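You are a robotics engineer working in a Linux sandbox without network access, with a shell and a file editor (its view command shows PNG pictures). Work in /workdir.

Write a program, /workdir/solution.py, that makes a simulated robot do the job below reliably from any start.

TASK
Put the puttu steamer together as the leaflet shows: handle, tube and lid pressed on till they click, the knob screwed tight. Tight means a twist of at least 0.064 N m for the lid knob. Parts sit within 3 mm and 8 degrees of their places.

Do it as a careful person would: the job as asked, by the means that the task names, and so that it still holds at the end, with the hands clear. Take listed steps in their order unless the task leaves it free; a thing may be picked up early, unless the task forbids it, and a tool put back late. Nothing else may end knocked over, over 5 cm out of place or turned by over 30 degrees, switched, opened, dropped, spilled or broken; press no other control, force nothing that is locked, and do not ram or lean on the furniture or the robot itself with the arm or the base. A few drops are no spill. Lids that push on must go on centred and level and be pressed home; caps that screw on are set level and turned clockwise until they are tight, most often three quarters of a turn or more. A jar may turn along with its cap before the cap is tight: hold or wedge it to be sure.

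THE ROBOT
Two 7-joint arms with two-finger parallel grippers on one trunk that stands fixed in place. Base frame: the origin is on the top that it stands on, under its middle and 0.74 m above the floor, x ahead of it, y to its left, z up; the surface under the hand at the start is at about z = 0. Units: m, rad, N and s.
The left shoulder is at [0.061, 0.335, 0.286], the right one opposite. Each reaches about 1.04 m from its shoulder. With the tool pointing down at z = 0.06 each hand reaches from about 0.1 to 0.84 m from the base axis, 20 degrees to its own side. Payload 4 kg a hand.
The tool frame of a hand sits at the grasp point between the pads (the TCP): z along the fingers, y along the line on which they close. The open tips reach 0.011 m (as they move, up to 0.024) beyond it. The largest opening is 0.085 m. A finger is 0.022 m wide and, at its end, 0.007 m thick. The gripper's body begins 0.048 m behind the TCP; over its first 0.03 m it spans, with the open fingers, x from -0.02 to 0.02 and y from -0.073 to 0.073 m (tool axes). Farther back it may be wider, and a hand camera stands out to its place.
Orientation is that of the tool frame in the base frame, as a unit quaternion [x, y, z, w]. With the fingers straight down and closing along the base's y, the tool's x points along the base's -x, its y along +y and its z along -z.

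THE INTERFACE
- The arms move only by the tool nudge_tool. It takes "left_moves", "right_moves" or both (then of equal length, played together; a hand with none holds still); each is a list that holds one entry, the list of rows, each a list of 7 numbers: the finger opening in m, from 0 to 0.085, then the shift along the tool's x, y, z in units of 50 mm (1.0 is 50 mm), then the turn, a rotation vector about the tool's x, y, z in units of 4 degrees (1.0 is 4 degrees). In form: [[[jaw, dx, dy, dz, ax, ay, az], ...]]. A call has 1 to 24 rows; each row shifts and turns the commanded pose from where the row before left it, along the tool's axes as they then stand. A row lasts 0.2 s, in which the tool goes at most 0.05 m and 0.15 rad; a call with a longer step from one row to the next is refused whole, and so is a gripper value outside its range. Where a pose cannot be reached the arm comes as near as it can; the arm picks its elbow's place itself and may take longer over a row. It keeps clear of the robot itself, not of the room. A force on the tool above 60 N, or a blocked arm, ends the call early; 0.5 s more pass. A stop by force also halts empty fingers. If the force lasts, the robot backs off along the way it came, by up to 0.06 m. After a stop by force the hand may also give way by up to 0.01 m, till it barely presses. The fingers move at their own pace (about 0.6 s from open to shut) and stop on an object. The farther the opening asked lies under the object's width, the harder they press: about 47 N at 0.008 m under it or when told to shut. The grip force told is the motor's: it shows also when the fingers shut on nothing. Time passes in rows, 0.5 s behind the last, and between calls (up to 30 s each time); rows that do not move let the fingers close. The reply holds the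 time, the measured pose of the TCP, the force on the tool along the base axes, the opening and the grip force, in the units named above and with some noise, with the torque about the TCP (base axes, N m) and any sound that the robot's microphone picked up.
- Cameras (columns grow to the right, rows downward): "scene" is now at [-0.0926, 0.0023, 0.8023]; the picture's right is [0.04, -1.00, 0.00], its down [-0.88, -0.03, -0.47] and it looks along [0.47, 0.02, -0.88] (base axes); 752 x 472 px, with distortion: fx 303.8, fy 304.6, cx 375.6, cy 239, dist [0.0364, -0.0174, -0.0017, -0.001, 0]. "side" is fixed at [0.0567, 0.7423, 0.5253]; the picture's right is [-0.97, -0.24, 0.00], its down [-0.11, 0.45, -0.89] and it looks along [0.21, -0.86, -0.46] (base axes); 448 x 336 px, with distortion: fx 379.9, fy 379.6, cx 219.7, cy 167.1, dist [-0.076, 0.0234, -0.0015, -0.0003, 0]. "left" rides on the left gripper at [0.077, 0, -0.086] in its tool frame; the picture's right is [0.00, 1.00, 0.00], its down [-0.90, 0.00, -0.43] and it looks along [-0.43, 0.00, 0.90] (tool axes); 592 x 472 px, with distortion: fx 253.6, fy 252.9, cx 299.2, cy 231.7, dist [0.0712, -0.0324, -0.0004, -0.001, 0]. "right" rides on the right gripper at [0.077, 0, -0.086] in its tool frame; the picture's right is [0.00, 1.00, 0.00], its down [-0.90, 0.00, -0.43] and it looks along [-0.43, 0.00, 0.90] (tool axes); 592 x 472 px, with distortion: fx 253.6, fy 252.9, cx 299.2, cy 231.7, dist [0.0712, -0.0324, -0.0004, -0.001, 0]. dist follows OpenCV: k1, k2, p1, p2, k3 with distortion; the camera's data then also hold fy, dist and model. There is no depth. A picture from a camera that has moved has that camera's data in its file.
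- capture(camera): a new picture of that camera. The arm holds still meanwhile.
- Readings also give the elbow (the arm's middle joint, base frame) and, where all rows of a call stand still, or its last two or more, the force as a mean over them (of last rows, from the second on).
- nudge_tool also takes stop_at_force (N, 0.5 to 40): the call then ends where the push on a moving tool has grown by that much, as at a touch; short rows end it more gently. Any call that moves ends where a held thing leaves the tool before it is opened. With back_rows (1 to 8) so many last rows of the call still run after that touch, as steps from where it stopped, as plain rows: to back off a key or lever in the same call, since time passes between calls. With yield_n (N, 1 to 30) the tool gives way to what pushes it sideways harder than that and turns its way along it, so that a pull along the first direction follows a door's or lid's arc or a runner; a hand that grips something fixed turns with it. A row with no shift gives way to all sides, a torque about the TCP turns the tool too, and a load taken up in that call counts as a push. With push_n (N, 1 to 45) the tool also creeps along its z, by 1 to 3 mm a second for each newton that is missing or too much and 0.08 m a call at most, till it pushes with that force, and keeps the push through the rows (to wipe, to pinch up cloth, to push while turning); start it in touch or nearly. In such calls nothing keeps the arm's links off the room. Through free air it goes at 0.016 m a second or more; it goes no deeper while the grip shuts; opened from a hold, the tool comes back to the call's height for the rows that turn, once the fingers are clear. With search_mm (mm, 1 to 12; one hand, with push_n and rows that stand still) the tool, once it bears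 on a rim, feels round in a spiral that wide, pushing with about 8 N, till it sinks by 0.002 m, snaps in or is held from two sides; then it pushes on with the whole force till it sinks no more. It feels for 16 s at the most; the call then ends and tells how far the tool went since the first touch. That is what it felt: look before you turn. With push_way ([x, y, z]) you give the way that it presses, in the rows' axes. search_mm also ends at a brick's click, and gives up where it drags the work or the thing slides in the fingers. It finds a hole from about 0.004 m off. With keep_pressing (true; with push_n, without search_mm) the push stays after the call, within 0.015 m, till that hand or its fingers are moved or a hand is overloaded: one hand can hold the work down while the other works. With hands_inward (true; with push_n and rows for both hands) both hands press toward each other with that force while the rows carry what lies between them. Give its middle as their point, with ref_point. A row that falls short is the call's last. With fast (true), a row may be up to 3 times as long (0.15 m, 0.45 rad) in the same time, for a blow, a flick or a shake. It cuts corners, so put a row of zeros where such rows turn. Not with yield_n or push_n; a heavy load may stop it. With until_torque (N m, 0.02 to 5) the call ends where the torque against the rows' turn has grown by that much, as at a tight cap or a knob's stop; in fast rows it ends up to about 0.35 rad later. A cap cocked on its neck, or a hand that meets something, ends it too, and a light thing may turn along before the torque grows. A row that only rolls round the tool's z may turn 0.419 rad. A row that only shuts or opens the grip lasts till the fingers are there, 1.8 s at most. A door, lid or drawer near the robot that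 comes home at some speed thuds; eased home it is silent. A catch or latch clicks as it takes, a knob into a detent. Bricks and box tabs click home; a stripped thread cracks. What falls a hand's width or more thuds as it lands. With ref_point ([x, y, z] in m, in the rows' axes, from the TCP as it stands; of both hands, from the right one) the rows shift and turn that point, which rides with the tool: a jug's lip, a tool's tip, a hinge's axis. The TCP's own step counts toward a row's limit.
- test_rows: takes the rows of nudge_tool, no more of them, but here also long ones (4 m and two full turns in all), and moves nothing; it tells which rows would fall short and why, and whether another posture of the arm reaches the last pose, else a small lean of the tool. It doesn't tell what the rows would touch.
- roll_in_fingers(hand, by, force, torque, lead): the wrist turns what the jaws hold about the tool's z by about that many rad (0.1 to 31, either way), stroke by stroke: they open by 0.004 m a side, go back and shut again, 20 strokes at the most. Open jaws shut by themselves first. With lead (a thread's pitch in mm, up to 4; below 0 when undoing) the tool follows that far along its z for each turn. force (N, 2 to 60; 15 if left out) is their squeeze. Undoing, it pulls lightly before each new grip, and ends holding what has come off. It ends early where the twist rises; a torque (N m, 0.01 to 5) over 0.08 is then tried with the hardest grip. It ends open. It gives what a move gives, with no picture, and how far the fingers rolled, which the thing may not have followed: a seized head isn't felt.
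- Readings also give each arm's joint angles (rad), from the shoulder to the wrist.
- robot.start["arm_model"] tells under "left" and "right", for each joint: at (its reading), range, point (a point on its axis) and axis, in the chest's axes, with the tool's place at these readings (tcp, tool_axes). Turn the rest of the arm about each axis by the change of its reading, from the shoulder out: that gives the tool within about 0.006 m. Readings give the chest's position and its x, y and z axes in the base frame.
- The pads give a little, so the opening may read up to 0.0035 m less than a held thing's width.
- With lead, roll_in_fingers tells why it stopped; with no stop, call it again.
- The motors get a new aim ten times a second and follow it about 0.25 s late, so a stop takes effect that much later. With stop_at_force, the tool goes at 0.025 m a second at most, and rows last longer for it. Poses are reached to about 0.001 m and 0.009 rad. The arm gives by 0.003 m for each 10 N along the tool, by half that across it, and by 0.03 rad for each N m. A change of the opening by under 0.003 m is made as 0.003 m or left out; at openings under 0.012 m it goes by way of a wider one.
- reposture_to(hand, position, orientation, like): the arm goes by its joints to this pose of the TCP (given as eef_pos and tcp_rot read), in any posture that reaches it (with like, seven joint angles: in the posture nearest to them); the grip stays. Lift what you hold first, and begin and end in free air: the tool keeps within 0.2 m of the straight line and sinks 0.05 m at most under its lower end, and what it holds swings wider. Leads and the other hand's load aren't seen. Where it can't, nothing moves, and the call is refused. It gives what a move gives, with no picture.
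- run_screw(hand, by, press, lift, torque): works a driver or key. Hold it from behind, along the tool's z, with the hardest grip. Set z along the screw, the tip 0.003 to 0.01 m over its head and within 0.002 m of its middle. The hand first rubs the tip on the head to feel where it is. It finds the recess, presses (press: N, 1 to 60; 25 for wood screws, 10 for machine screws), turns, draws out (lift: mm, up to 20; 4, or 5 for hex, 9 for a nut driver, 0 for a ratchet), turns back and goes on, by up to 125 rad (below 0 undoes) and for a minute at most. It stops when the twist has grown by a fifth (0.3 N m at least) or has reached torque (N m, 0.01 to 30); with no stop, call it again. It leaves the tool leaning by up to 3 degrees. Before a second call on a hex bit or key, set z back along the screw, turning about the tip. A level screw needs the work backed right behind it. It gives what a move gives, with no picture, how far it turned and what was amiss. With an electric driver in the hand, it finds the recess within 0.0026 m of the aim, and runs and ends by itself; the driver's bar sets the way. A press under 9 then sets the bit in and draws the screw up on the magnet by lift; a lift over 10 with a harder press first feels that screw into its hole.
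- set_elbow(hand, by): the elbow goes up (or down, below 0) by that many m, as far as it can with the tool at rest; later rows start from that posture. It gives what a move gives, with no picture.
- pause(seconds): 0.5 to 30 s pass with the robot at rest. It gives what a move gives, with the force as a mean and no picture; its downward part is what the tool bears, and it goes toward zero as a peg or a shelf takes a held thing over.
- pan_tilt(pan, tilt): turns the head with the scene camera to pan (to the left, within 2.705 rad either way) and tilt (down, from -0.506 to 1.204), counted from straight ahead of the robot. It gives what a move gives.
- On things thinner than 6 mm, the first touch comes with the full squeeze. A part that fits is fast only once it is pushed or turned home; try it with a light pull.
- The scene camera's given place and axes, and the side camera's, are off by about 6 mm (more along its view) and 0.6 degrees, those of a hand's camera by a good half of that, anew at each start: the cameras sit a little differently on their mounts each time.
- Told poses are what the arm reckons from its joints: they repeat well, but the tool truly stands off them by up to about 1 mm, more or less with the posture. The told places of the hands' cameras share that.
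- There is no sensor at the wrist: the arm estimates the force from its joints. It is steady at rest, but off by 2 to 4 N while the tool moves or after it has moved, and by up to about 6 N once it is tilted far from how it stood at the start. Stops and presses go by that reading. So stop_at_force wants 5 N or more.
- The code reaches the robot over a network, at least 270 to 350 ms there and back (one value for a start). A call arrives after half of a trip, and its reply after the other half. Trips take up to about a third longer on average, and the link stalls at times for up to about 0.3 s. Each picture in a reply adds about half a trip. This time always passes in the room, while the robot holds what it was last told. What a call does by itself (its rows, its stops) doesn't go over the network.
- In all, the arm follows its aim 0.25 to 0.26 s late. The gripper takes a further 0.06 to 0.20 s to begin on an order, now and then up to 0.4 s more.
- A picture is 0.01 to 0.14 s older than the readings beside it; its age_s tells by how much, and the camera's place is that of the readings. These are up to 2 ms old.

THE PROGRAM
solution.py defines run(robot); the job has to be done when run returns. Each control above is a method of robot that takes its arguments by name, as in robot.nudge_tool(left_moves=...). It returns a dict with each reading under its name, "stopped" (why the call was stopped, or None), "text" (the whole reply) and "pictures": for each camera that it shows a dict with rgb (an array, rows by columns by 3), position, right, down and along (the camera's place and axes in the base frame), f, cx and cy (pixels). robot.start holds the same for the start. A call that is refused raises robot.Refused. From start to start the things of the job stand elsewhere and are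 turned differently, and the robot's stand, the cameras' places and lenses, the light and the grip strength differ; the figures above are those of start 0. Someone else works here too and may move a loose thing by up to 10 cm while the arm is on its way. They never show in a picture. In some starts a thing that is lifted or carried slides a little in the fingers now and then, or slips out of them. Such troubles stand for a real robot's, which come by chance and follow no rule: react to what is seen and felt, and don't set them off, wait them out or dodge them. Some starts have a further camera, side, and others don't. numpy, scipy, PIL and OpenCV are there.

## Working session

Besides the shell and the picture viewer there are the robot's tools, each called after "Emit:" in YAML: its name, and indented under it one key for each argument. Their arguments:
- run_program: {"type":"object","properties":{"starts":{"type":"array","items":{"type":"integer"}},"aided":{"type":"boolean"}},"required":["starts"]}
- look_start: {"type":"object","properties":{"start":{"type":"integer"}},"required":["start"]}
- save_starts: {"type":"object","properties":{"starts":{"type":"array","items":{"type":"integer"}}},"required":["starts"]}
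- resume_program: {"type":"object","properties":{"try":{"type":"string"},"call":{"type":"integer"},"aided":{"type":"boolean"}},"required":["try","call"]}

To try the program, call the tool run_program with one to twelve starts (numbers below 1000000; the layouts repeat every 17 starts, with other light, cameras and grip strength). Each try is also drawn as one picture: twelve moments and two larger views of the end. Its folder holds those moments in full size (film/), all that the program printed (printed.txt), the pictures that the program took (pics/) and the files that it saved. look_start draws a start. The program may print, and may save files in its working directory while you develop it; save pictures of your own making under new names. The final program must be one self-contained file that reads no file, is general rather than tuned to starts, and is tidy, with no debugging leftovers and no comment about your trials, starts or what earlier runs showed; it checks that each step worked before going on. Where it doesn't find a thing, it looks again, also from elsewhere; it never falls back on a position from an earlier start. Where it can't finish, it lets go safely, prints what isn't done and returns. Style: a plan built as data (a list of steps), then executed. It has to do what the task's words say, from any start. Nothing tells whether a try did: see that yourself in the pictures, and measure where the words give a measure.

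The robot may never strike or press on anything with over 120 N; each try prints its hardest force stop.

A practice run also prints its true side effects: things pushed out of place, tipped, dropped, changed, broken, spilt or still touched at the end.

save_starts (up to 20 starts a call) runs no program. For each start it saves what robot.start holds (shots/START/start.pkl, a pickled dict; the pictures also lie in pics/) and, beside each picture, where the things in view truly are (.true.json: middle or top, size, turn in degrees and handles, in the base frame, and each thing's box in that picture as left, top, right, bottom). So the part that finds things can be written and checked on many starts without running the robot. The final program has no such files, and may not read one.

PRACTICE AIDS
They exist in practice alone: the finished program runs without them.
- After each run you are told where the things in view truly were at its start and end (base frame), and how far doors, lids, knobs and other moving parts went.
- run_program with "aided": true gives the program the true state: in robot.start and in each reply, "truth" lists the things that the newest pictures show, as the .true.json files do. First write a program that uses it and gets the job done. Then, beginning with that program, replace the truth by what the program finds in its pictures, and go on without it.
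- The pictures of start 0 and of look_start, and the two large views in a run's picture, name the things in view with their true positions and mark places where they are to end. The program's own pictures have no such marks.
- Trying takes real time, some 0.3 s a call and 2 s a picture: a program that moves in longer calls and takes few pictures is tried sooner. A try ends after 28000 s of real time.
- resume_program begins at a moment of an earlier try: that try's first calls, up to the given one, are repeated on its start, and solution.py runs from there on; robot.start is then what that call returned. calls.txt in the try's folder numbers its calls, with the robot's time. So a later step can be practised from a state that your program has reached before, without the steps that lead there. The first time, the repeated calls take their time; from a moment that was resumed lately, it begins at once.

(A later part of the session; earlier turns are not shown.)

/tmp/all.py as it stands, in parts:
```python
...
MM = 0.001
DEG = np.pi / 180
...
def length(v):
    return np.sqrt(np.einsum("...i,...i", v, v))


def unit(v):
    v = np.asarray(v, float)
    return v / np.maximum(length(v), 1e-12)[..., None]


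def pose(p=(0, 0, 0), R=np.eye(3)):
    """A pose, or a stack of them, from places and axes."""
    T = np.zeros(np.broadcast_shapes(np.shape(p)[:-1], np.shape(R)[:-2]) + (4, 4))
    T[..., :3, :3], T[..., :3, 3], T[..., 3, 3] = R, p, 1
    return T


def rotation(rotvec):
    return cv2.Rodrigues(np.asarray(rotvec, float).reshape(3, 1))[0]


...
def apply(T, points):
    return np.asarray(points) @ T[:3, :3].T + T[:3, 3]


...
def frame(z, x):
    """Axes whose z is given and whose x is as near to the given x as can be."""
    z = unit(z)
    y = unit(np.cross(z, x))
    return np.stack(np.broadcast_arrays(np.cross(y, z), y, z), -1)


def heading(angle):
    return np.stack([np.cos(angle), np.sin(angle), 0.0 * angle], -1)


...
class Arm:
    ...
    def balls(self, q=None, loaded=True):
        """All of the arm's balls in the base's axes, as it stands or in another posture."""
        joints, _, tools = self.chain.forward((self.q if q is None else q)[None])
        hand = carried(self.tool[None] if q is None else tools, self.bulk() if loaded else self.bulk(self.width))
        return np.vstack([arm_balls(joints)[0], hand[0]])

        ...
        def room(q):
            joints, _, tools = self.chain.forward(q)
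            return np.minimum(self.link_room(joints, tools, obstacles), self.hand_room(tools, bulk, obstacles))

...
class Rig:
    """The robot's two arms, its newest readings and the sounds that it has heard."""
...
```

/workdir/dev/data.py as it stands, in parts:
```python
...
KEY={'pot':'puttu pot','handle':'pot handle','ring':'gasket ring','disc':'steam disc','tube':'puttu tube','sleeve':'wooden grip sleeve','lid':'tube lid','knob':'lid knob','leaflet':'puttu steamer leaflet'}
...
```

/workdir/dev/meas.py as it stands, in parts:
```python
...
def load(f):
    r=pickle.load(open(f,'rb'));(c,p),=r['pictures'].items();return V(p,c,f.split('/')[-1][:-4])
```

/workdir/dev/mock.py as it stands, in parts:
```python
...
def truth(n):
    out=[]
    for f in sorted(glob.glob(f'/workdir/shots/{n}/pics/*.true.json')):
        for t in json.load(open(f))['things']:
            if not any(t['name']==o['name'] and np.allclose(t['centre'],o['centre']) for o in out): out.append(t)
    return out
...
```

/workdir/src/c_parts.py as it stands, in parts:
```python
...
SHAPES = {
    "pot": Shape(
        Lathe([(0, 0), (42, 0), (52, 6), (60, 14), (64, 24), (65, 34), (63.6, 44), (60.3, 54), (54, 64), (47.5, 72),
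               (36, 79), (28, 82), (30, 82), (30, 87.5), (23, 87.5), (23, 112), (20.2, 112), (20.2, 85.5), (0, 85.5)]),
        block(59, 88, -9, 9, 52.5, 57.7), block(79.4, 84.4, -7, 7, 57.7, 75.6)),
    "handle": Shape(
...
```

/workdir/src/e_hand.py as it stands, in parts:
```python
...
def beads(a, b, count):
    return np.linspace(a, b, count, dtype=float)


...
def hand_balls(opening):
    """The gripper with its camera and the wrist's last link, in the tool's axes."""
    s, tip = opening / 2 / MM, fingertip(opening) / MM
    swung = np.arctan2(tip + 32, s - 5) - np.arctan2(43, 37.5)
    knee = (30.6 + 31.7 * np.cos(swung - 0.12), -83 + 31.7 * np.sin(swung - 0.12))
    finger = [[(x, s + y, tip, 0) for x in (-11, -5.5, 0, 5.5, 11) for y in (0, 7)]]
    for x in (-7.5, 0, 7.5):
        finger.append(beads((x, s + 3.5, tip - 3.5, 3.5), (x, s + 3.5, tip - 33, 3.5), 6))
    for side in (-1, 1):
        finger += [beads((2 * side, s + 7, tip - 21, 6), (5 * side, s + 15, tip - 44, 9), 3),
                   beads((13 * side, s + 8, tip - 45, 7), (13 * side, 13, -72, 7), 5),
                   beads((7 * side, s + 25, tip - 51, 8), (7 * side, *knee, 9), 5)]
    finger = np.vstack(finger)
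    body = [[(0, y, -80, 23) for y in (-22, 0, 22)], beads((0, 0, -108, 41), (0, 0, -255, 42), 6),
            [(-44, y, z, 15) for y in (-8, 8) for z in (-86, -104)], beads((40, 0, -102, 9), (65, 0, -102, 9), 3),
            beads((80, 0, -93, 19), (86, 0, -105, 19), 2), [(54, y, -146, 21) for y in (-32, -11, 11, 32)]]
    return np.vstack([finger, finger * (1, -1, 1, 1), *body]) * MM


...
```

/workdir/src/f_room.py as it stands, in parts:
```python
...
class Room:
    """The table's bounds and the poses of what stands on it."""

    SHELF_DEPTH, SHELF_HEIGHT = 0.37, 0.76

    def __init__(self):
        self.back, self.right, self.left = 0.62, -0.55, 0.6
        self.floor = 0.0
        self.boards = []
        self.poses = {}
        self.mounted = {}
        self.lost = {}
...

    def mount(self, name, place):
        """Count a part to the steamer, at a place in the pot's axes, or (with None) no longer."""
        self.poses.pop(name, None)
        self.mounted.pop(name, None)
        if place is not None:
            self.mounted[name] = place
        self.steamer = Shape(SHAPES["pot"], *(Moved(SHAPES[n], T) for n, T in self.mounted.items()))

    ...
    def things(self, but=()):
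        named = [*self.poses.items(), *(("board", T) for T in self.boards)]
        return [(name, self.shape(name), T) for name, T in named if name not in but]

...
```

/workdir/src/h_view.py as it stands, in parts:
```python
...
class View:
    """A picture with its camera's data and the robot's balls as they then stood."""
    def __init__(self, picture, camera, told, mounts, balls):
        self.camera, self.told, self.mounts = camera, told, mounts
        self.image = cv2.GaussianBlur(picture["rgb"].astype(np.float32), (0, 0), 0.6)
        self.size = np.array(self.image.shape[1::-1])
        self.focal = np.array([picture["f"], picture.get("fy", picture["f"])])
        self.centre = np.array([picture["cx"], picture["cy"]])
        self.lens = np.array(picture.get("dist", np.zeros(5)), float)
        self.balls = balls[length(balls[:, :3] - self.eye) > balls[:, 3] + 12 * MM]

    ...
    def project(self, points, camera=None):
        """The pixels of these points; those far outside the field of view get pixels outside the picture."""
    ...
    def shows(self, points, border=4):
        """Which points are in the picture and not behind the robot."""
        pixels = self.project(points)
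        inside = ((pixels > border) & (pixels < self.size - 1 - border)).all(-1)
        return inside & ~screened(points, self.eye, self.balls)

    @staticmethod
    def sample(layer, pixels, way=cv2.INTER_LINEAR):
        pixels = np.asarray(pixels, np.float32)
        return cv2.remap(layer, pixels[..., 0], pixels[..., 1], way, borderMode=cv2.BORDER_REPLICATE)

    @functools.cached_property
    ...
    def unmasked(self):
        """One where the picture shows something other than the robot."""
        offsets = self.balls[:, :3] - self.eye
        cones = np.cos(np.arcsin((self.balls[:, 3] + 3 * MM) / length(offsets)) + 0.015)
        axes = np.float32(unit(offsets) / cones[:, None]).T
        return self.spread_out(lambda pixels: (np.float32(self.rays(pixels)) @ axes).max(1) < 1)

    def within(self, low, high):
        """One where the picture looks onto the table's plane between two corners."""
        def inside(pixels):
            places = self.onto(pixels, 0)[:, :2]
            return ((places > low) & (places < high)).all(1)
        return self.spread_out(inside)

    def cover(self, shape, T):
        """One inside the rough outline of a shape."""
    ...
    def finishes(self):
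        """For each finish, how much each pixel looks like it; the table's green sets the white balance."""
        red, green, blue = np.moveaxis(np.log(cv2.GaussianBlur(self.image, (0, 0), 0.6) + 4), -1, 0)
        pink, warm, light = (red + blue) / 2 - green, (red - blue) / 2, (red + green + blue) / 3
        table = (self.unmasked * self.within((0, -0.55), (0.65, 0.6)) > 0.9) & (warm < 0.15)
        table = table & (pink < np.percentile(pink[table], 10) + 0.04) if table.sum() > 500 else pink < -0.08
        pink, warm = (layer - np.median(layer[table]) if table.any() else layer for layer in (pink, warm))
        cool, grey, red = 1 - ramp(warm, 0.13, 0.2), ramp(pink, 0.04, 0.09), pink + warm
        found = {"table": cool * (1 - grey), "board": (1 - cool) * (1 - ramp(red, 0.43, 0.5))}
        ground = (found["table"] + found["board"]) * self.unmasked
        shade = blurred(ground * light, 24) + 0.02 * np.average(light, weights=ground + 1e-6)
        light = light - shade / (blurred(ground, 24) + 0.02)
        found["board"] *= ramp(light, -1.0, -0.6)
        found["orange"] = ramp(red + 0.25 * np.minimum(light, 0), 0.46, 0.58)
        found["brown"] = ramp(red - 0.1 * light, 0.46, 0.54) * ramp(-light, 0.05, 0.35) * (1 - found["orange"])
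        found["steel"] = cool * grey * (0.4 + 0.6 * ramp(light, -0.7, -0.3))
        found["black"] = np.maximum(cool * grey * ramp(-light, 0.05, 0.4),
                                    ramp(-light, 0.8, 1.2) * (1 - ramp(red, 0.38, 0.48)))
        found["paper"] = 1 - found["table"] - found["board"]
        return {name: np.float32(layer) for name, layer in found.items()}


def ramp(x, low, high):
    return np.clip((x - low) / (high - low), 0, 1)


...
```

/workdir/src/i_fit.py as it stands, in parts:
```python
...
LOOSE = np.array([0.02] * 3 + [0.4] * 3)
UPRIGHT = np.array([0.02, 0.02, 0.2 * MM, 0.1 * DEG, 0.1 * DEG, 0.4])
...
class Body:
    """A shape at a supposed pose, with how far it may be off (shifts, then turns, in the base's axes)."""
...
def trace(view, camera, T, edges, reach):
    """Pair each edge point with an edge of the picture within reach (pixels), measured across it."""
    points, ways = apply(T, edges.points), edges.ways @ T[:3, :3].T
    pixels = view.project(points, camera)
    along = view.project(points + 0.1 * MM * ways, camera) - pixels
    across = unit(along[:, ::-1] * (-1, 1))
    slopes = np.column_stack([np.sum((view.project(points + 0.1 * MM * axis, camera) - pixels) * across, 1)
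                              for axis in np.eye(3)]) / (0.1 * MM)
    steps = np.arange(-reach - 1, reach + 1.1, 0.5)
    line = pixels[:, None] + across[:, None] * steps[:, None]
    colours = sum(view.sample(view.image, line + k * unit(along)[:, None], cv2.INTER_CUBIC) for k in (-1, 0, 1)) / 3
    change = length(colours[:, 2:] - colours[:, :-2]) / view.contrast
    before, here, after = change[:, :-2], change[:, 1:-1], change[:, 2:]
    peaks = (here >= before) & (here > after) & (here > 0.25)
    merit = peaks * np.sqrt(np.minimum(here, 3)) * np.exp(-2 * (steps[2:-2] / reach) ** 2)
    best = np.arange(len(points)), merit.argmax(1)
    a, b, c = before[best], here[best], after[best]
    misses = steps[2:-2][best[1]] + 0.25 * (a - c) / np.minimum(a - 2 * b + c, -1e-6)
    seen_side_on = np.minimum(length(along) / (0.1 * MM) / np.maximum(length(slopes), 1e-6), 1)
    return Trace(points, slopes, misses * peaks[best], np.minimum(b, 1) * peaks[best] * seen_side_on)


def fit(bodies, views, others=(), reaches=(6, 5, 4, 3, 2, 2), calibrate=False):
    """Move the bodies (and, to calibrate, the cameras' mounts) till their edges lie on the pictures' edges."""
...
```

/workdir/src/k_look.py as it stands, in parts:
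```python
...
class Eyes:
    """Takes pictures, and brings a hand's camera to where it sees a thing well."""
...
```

View /tmp/m.png

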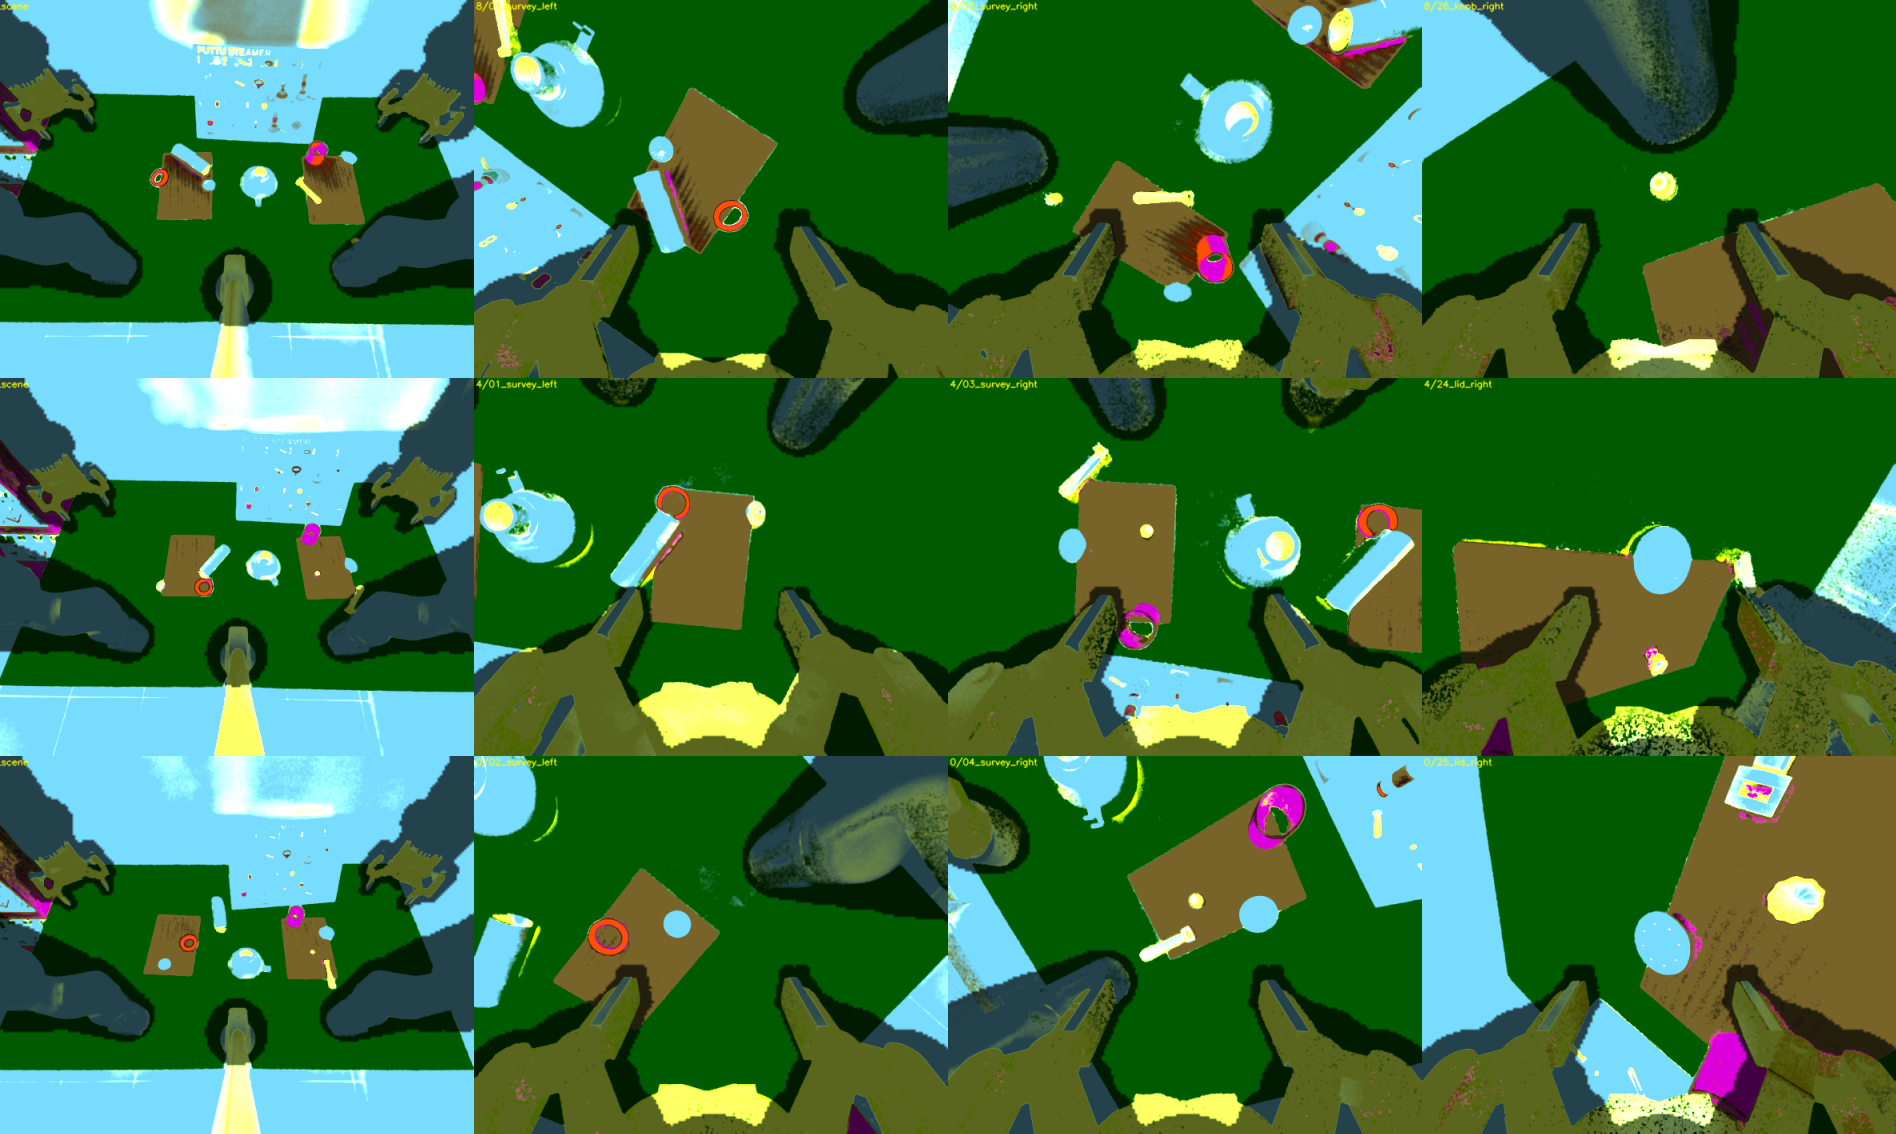

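```bash
cd /workdir; python - <<'EOF'
s=open('src/e_hand.py').read()
s=s.replace('''    body = [[(0, y, -80, 23) for y in (-22, 0, 22)], beads((0, 0, -108, 41), (0, 0, -255, 42), 6),
''','''    body = [[(x, y, -67, 15) for x in (-14, 14) for y in (-14, 0, 14)],
            [(0, y, -80, 23) for y in (-22, 22)], beads((0, 0, -100, 41), (0, 0, -255, 42), 6),
''')
open('src/e_hand.py','w').write(s)
s=open('src/h_view.py').read()
s=s.replace('''        found = {"table": cool * (1 - grey), "board": (1 - cool) * (1 - ramp(red, 0.43, 0.5))}
        ground = (found["table"] + found["board"]) * self.unmasked
''','''        ground = (1 - cool * grey) * (1 - ramp(red, 0.43, 0.5)) * self.unmasked
''')
a=s.index('        found["board"] *=');b=s.index('        return {name: np.float32(layer)')
s=s[:a]+'''        orange = ramp(red + 0.25 * np.minimum(light, 0), 0.46, 0.58)
        brown = ramp(red - 0.1 * light, 0.46, 0.54) * np.maximum(ramp(-light, 0.05, 0.35), orange)
        found = {"table": cool * (1 - grey), "orange": orange, "brown": brown * (1 - 0.4 * orange),
                 "board": (1 - cool) * (1 - brown) * ramp(light, -1.0, -0.6), "paper": cool * grey,
                 "steel": cool * grey * (0.5 + 0.5 * ramp(light, -0.7, -0.3)),
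                 "black": np.maximum(cool * grey * ramp(-light, 0.0, 0.35),
                                     ramp(-light, 0.8, 1.2) * (1 - ramp(red, 0.38, 0.48)))}
'''+s[b:]
s=s.replace("self.balls = balls[length(balls[:, :3] - self.eye) > balls[:, 3] + 12 * MM]","self.balls = balls[length(balls[:, :3] - apply(told, -5 * MM * Z)) > balls[:, 3] + 16 * MM]")
s=s.replace("cones = np.cos(np.arcsin((self.balls[:, 3] + 3 * MM) / length(offsets)) + 0.015)","cones = np.cos(np.arcsin(np.minimum((self.balls[:, 3] + 3 * MM) / length(offsets), 0.9)) + 0.015)")
open('src/h_view.py','w').write(s)
s=open('src/c_parts.py').read()
s+='''
FINISHES = {"leaflet": "paper", "pot": "steel", "tube": "steel", "ring": "orange", "sleeve": "brown",
            "handle": "black", "lid": "steel", "disc": "steel", "knob": "black", "board": "board"}


def tipped(tilts, step):
    """The axes of a round part at these tilts, in directions a step apart (degrees)."""
    return [rotation(heading(angle) * tilt * DEG) for tilt in tilts
            for angle in np.linspace(0, 2 * np.pi, max(1, round(360 * np.sin(tilt * DEG) / step)), endpoint=False)]


def turned(yaws, rolls=(0,)):
    return [rotation(Z * yaw * DEG) @ rotation(X * roll * DEG) for roll in rolls for yaw in yaws]


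WAYS_TO_LIE = {
    "leaflet": turned(range(-18, 19, 3)), "board": turned(range(0, 180, 5)), "pot": turned(range(0, 360, 10)),
    "handle": turned(range(0, 360, 12), (0, 90, 180, 270)), "tube": tipped((0, 91, 180), 8),
    "ring": tipped((0, 18, 36), 16), "sleeve": tipped((0, 14, 90), 15), "lid": tipped((0, 18, 36, 90, 162), 18),
    "disc": tipped((0, 28, 60, 135, 160), 22), "knob": tipped((0, 25, 66, 90, 155, 180), 24),
}
'''
open('src/c_parts.py','w').write(s)
s=open('src/f_room.py').read()
s=s.replace('''    def mount(self''','''    bounds = property(lambda self: np.array([(self.back - self.DEPTH, self.right), (self.back, self.left)]))

    def mount(self''').replace("SHELF_DEPTH, SHELF_HEIGHT = 0.37, 0.76","DEPTH, SHELF_DEPTH, SHELF_HEIGHT = 0.8, 0.37, 0.77")
open('src/f_room.py','w').write(s)
EOF
cat > src/j_search.py <<'EOF'


# ---------------------------------------------------------------- finding things in pictures

def measure_table(room, view):
    """Set the table's bounds from where its green ends in the scene camera's picture."""
    xs, ys = np.arange(0, 1.0, 5 * MM), np.arange(-1.1, 1.1, 5 * MM)
    grid = np.stack([*np.meshgrid(xs, ys, indexing="ij"), np.zeros((len(xs), len(ys)))], -1)
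    green = view.sample(view.finishes["table"] * view.unmasked, view.project(grid)) > 0.5
    _, labels, sizes, _ = cv2.connectedComponentsWithStats(cv2.morphologyEx(np.uint8(green), cv2.MORPH_OPEN, np.ones((5, 5))))
    green = labels == 1 + np.argmax(sizes[1:, cv2.CC_STAT_AREA])
    room.back = xs[green.sum(1) > 25].max() - 0.01
    room.right, room.left = ys[green.sum(0) > 12][[0, -1]] + (0.01, -0.01)


def clues(room, name, views):
    """For each view two layers: where it speaks for (above zero) or against the thing, and where it can tell."""
    others = [(shape, T) for other, shape, T in room.things(but=(name, "board") if name != "board" else ())
              if other in ("leaflet", "pot", name) or name == "board" or rivals(name, other)]
    layers = []
    for view in views:
        usable = view.unmasked * view.within(*(room.bounds + [[0.02], [-0.02]]))
        for shape, T in others:
            usable = usable * (1 - view.cover(shape, T))
        layers.append(np.dstack([usable * (2 * view.finishes[FINISHES[name]] - 1), usable]))
    return layers


def rivals(name, other):
    """Whether two things can look alike in colour."""
    return any({FINISHES[name], FINISHES[other]} <= alike for alike in ({"steel", "black"}, {"orange", "brown"}))


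def spots(room, name, views, layers, count=4):
    """The places on the table where most of the thing's colour shows."""
    shape, cell = SHAPES[name], 4 * MM
    axes = [np.arange(low, high, cell) for low, high in room.bounds.T]
    grid = np.stack(np.meshgrid(*axes, [min(shape.centre[2], 0.05) + 8 * MM], indexing="ij"), -1)[:, :, 0]
    vote, say = np.moveaxis(sum(view.sample(layer, view.project(grid), cv2.INTER_LINEAR, cv2.BORDER_CONSTANT)
                                for view, layer in zip(views, layers)), -1, 0)
    share = cv2.GaussianBlur((vote + say) / (say + 0.5), (0, 0), 0.5 * shape.radius / cell)
    found = []
    while len(found) < count and share.max() > 0.06:
        found.append(grid[np.unravel_index(share.argmax(), share.shape)])
        share[length(grid - found[-1]) < max(1.5 * shape.radius, 0.04)] = 0
    return found


class Window:
    """A square of one view around a place, facing the camera, to be compared with a shape's silhouettes."""

    CELLS = 15

    def __init__(self, view, layer, centre, radius, reach):
        self.eye, self.cell = view.eye, radius / self.CELLS
        self.axes, self.depth = frame(centre - self.eye, view.pose[:3, 0]), length(centre - self.eye)
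        self.inner = int(self.CELLS * self.depth / np.sqrt(max(self.depth ** 2 - radius ** 2, 0.3 * self.depth ** 2))) + 4
        self.slide = int(1.2 * reach / self.cell) + 3
        steps = (np.arange(4 * (self.inner + self.slide) + 2) / 2 - 0.25 - self.inner - self.slide) * self.cell
        plane = centre + np.stack(np.meshgrid(steps, steps), -1) @ self.axes[:, :2].T
        fine = view.sample(layer, view.project(plane), cv2.INTER_LINEAR, cv2.BORDER_CONSTANT)
        self.vote, self.say = cv2.split(cv2.resize(fine, None, fx=0.5, fy=0.5, interpolation=cv2.INTER_AREA))
        self.weight = min(1, radius * view.focal[0] / self.depth / 20)

    def cells(self, points):
        p = (points - self.eye) @ self.axes
        return p[..., :2] * (self.depth / self.cell) / np.maximum(p[..., 2:], 0.01)

    def compare(self, skin, centre, places):
        """The vote for the shape with this skin if moved from the centre to each place, and how much can be told."""
        side = 2 * self.inner + 1
        dots = np.clip(np.round(self.cells(skin + centre) - self.cells(centre) + self.inner), 0, side - 1).astype(int)
        inside = np.zeros((side, side), np.float32)
        inside[dots[:, 1], dots[:, 0]] = 1
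        inside = cv2.morphologyEx(inside, cv2.MORPH_CLOSE, np.ones((3, 3)))
        halo = cv2.dilate(inside, cv2.getStructuringElement(cv2.MORPH_ELLIPSE, (7, 7))) - inside
        inside, halo = 0.6 * inside / inside.sum(), 0.4 * halo / max(halo.sum(), 1)
        maps = np.dstack([cv2.matchTemplate(self.vote, inside - halo, cv2.TM_CCORR),
                          cv2.matchTemplate(self.say, inside + halo, cv2.TM_CCORR)])
        return self.weight * View.sample(maps, self.cells(places) + self.slide, cv2.INTER_LINEAR, cv2.BORDER_CONSTANT)


def likely_poses(name, shape, views, layers, centre, reach, ways=None):
    """(Score, pose) for each way of lying at its best place near the centre, the best first."""
    windows = [Window(view, layer, centre, shape.radius, reach) for view, layer in zip(views, layers)]
    windows = [window for window in windows if window.say.mean() > 0.05]
    if not windows:
        return []
    steps = np.arange(-reach, reach + 1e-6, max(shape.radius / Window.CELLS / 1.5, reach / 20))
    lifts = (0,) if name in STANDING else (0, 5 * MM, 10 * MM)
    offsets = np.stack(np.meshgrid(steps, steps, lifts, indexing="ij"), -1).reshape(len(steps), -1, 3)
    points, found = shape.skin(round(shape.radius / 11, 4)) - shape.centre, []
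    for R in WAYS_TO_LIE[name] if ways is None else ways:
        skin = points @ R.T
        rest = np.r_[centre[:2], -skin[:, 2].min()]
        vote, say = np.moveaxis(sum(window.compare(skin, rest, rest + offsets) for window in windows), -1, 0)
        score = vote / (say + 0.2 * max(window.weight for window in windows))
        best = np.unravel_index(score.argmax(), score.shape)
        found.append((score[best], pose(rest + offsets[best] - R @ shape.centre, R)))
    return sorted(found, key=lambda pair: -pair[0])


def search(room, name, views, near=None, reach=0.03, tries=2):
    """The thing as it best fits the views, near a place or anywhere on the table; None if they don't show it."""
    shape, layers = room.shape(name), clues(room, name, views)
    places = spots(room, name, views, layers) if near is None else [near]
    reach = max(reach, 0.6 * shape.radius)
    options = [found for place in places if (found := likely_poses(name, shape, views, layers, place, reach))]
    if not options:
        return None
    place = apply(max(options, key=lambda found: found[0][0])[0][1], shape.centre)
    options = likely_poses(name, shape, views, layers, place, 0.25 * shape.radius)
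    if not options or options[0][0] < 0.3:
        return None
    others = [(solid, T) for _, solid, T in room.things(but=(name, "board", "leaflet"))]
    bodies = []
    for score, T in options:
        if len(bodies) < tries and score > options[0][0] - 0.25:
            bodies.append(Body(shape, T, UPRIGHT if name in STANDING else LOOSE))
            bodies[-1].score = score
            fit(bodies[-1:], views, others)
    return max(bodies, key=lambda body: body.evidence)
EOF
python - <<'EOF'
s=open('/workdir/src/h_view.py').read()
s=s.replace('''    def sample(layer, pixels, way=cv2.INTER_LINEAR):
        pixels = np.asarray(pixels, np.float32)
        return cv2.remap(layer, pixels[..., 0], pixels[..., 1], way, borderMode=cv2.BORDER_REPLICATE)
''','''    def sample(layer, pixels, way=cv2.INTER_LINEAR, border=cv2.BORDER_CONSTANT):
        return cv2.remap(layer, np.ascontiguousarray(pixels, np.float32), None, way, borderMode=border)
''')
open('/workdir/src/h_view.py','w').write(s)
s=open('/workdir/src/j_search.py').read()
s=s.replace(", cv2.INTER_LINEAR, cv2.BORDER_CONSTANT)",")")
open('/workdir/src/j_search.py','w').write(s)
s=open('/workdir/src/i_fit.py').read()
s=s.replace('''    colours = sum(view.sample(view.image, line + k * unit(along)[:, None], cv2.INTER_CUBIC) for k in (-1, 0, 1)) / 3
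''','''    colours = sum(view.sample(view.image, line + k * unit(along)[:, None], cv2.INTER_CUBIC, cv2.BORDER_REPLICATE)
                  for k in (-1, 0, 1)) / 3
''')
open('/workdir/src/i_fit.py','w').write(s)
s=open('/workdir/src/c_parts.py').read()
s=s.replace('''

def tipped(''','''STANDING = ("leaflet", "pot", "board")


def tipped(''')
open('/workdir/src/c_parts.py','w').write(s)
EOF
cat > /tmp/t.py <<'EOF'
exec(open('/workdir/dev/data.py').read())
import types
def truec(n,t):
    c=np.array(t['centre'])
    return c
ims=[]
for n in range(17):
    st=pickle.load(open(f'/workdir/shots/{n}/start.pkl','rb'));room=Room();rig=Rig(types.SimpleNamespace(start=st),room);eyes=Eyes(rig)
    import mock;tr=mock.truth(n);T={k:t for t in tr for k,nm in KEY.items() if nm==t['name']}
    views=[eyes.view(st['pictures'][c],c) for c in ('scene','left','right')]
    t0=time.time();measure_table(room,views[0]);out=f'{n} table {room.back:.2f} {room.right:.2f} {room.left:.2f} '
    for name in [*FINISHES,'board']:
        b=search(room,name,views)
        if b is None: out+=f'| {name} NONE ';continue
        if name=='board': room.boards.append(b.T);e=min(length(b.centre-t['centre']) for t in tr if 'board' in t['name'])
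        else: room.poses[name]=b.T;e=length(b.centre-T[name]['centre'])
        out+=f'| {name[:3]} {e*1e3:.0f}{"!!!" if e>0.02 else ""} {b.score:.2f} '
    print(out,f'{time.time()-t0:.1f}s')
EOF
python /tmp/t.py
```

```text
0 table 0.71 -0.29 0.72 | lea 4 0.66 | pot 1 0.58 | tub 4 0.60 | rin 4 0.53 | sle 6 0.45 | handle NONE | lid 597!!! 0.51 | dis 361!!! 0.45 | kno 337!!! 0.50 | boa 4 0.77 | boa 3 0.74  5.5s
1 table 0.72 -0.30 0.62 | lea 25!!! 0.64 | pot 9 0.57 | tub 7 0.56 | rin 7 0.48 | sle 27!!! 0.39 | han 224!!! 0.52 | lid 460!!! 0.60 | dis 357!!! 0.48 | kno 277!!! 0.45 | boa 4 0.73 | board NONE  5.7s
2 table 0.73 -0.77 0.63 | lea 11 0.76 | pot 1 0.45 | tub 4 0.54 | rin 7 0.47 | sleeve NONE | han 3 0.47 | lid 24!!! 0.61 | dis 4 0.69 | kno 5 0.44 | boa 2 0.70 | boa 1 0.69  6.7s
3 table 0.74 -0.70 0.71 | lea 10 0.73 | pot 12 0.49 | tub 5 0.54 | rin 3 0.38 | sle 8 0.55 | han 8 0.51 | lid 9 0.59 | dis 13 0.50 | kno 454!!! 0.43 | boa 8 0.71 | boa 11 0.69  6.5s
4 table 0.76 -0.30 0.69 | lea 7 0.69 | pot 305!!! 0.53 | tub 5 0.53 | rin 6 0.38 | sle 9 0.31 | handle NONE | lid 329!!! 0.41 | dis 391!!! 0.38 | kno 540!!! 0.49 | boa 6 0.73 | boa 3 0.61  6.2s
5 table 0.69 -0.58 0.72 | lea 16 0.73 | pot 4 0.55 | tub 259!!! 0.57 | rin 4 0.52 | sle 7 0.63 | han 9 0.52 | lid 13 0.64 | dis 292!!! 0.42 | kno 432!!! 0.53 | boa 3 0.76 | boa 0 0.68  5.8s
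6 table 0.76 -0.79 0.64 | lea 8 0.74 | pot 2 0.55 | tub 2 0.55 | rin 9 0.31 | sle 3 0.58 | han 546!!! 0.62 | lid 13 0.69 | dis 2 0.65 | kno 520!!! 0.48 | boa 2 0.77 | boa 2 0.70  6.4s
7 table 0.73 -0.59 0.80 | lea 8 0.70 | pot 2 0.55 | tub 6 0.56 | rin 4 0.44 | sle 30!!! 0.50 | handle NONE | lid 12 0.53 | dis 6 0.66 | knob NONE | boa 5 0.78 | boa 3 0.68  6.3s
8 table 0.73 -0.30 0.67 | lea 14 0.69 | pot 2 0.57 | tub 376!!! 0.53 | rin 5 0.34 | sle 3 0.48 | han 4 0.51 | lid 586!!! 0.45 | dis 3 0.60 | kno 249!!! 0.57 | boa 1 0.64 | boa 2 0.58  7.0s
9 table 0.69 -0.27 0.75 | lea 2 0.72 | pot 2 0.54 | tub 6 0.53 | rin 8 0.38 | sle 5 0.50 | han 10 0.55 | lid 10 0.71 | dis 2 0.69 | kno 636!!! 0.46 | boa 3 0.76 | boa 9 0.67  6.0s
10 table 0.73 -0.73 0.68 | lea 6 0.70 | pot 4 0.55 | tub 6 0.55 | rin 15 0.48 | sle 7 0.36 | han 9 0.48 | lid 18 0.62 | dis 19 0.69 | kno 416!!! 0.46 | boa 2 0.75 | boa 3 0.69  6.7s
11 table 0.73 -0.72 0.70 | lea 11 0.73 | pot 2 0.58 | tub 4 0.59 | rin 11 0.49 | sle 8 0.60 | han 153!!! 0.37 | lid 6 0.72 | dis 12 0.71 | kno 123!!! 0.46 | boa 5 0.74 | boa 4 0.70  6.2s
12 table 0.67 -0.66 0.73 | lea 6 0.72 | pot 7 0.59 | tub 5 0.52 | rin 6 0.40 | sle 19 0.45 | han 9 0.43 | lid 17 0.67 | dis 15 0.44 | kno 484!!! 0.37 | boa 6 0.73 | boa 4 0.68  5.5s
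13 table 0.74 -0.65 0.77 | lea 15 0.71 | pot 15 0.51 | tub 357!!! 0.55 | rin 6 0.36 | sle 5 0.46 | han 19 0.34 | lid 8 0.56 | dis 5 0.55 | kno 102!!! 0.45 | boa 15 0.73 | boa 12 0.70  6.1s
14 table 0.67 -0.55 0.72 | lea 2 0.72 | pot 6 0.57 | tub 10 0.62 | rin 11 0.60 | sle 12 0.36 | han 11 0.43 | lid 8 0.55 | dis 11 0.70 | kno 529!!! 0.39 | boa 3 0.76 | boa 3 0.78  5.7s
15 table 0.74 -0.74 0.69 | lea 22!!! 0.71 | pot 5 0.55 | tub 10 0.59 | rin 5 0.50 | sleeve NONE | han 12 0.47 | lid 12 0.63 | dis 9 0.73 | kno 6 0.40 | boa 2 0.79 | boa 5 0.71  6.4s
16 table 0.72 -0.62 0.77 | lea 11 0.73 | pot 5 0.54 | tub 4 0.55 | rin 8 0.44 | sle 18 0.40 | han 4 0.52 | lid 20!!! 0.67 | dis 10 0.58 | kno 381!!! 0.39 | boa 5 0.77 | boa 1 0.73  6.9s
```

```bash
cd /workdir; ls -la . src dev; wc -l src/*.py
```

```text
.:
total 84
drwxr-xr-x  8 agent agent  4096 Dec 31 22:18 .
drwxr-xr-x 22 root  root   4096 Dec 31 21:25 ..
drwxr-xr-x  2 agent agent  4096 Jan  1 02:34 dev
drwxr-xr-x  2 agent agent  4096 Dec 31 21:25 pics
drwxr-xr-x 38 agent agent  4096 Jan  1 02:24 runs
drwxr-xr-x 19 agent agent  4096 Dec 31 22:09 shots
-rw-r--r--  1 agent agent 42876 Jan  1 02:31 solution.py
drwxr-xr-x  2 agent agent  4096 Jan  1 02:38 src
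drwxr-xr-x  3 agent agent  4096 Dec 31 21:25 start0

dev:
total 72
drwxr-xr-x 2 agent agent  4096 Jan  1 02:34 .
drwxr-xr-x 8 agent agent  4096 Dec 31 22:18 ..
-rwxr-xr-x 1 agent agent   102 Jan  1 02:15 build.sh
-rw-r--r-- 1 agent agent  2937 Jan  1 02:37 data.py
-rw-r--r-- 1 agent agent  2436 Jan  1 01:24 e1.py
-rw-r--r-- 1 agent agent  2735 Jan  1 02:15 gather.py
-rw-r--r-- 1 agent agent  1248 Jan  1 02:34 label.py
-rw-r--r-- 1 agent agent 16334 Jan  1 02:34 labels.pkl
-rw-r--r-- 1 agent agent  2062 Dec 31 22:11 lib0.py
-rw-r--r-- 1 agent agent  3805 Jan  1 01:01 lib1.py
-rw-r--r-- 1 agent agent  1197 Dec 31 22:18 meas.py
-rw-r--r-- 1 agent agent  2156 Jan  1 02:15 mock.py
-rw-r--r-- 1 agent agent   959 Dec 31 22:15 mont.py
-rw-r--r-- 1 agent agent   883 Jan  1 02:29 sheet.py
-rwxr-xr-x 1 agent agent    84 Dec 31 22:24 x.sh

src:
total 84
drwxr-xr-x 2 agent agent  4096 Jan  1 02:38 .
drwxr-xr-x 8 agent agent  4096 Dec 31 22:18 ..
-rw-r--r-- 1 agent agent  2454 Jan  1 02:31 a_head.py
-rw-r--r-- 1 agent agent  9045 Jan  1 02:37 b_solids.py
-rw-r--r-- 1 agent agent  2571 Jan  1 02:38 c_parts.py
-rw-r--r-- 1 agent agent  4131 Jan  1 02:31 d_kin.py
-rw-r--r-- 1 agent agent  3810 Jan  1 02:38 e_hand.py
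-rw-r--r-- 1 agent agent  2918 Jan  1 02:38 f_room.py
-rw-r--r-- 1 agent agent 11175 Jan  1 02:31 g_arm.py
-rw-r--r-- 1 agent agent  6740 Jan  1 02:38 h_view.py
-rw-r--r-- 1 agent agent  6378 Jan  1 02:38 i_fit.py
-rw-r--r-- 1 agent agent  6928 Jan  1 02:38 j_search.py
-rw-r--r-- 1 agent agent  3389 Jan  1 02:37 k_look.py
  100 src/a_head.py
  205 src/b_solids.py
   47 src/c_parts.py
   79 src/d_kin.py
   82 src/e_hand.py
   69 src/f_room.py
  222 src/g_arm.py
  123 src/h_view.py
  110 src/i_fit.py
  122 src/j_search.py
   62 src/k_look.py
 1221 total
```

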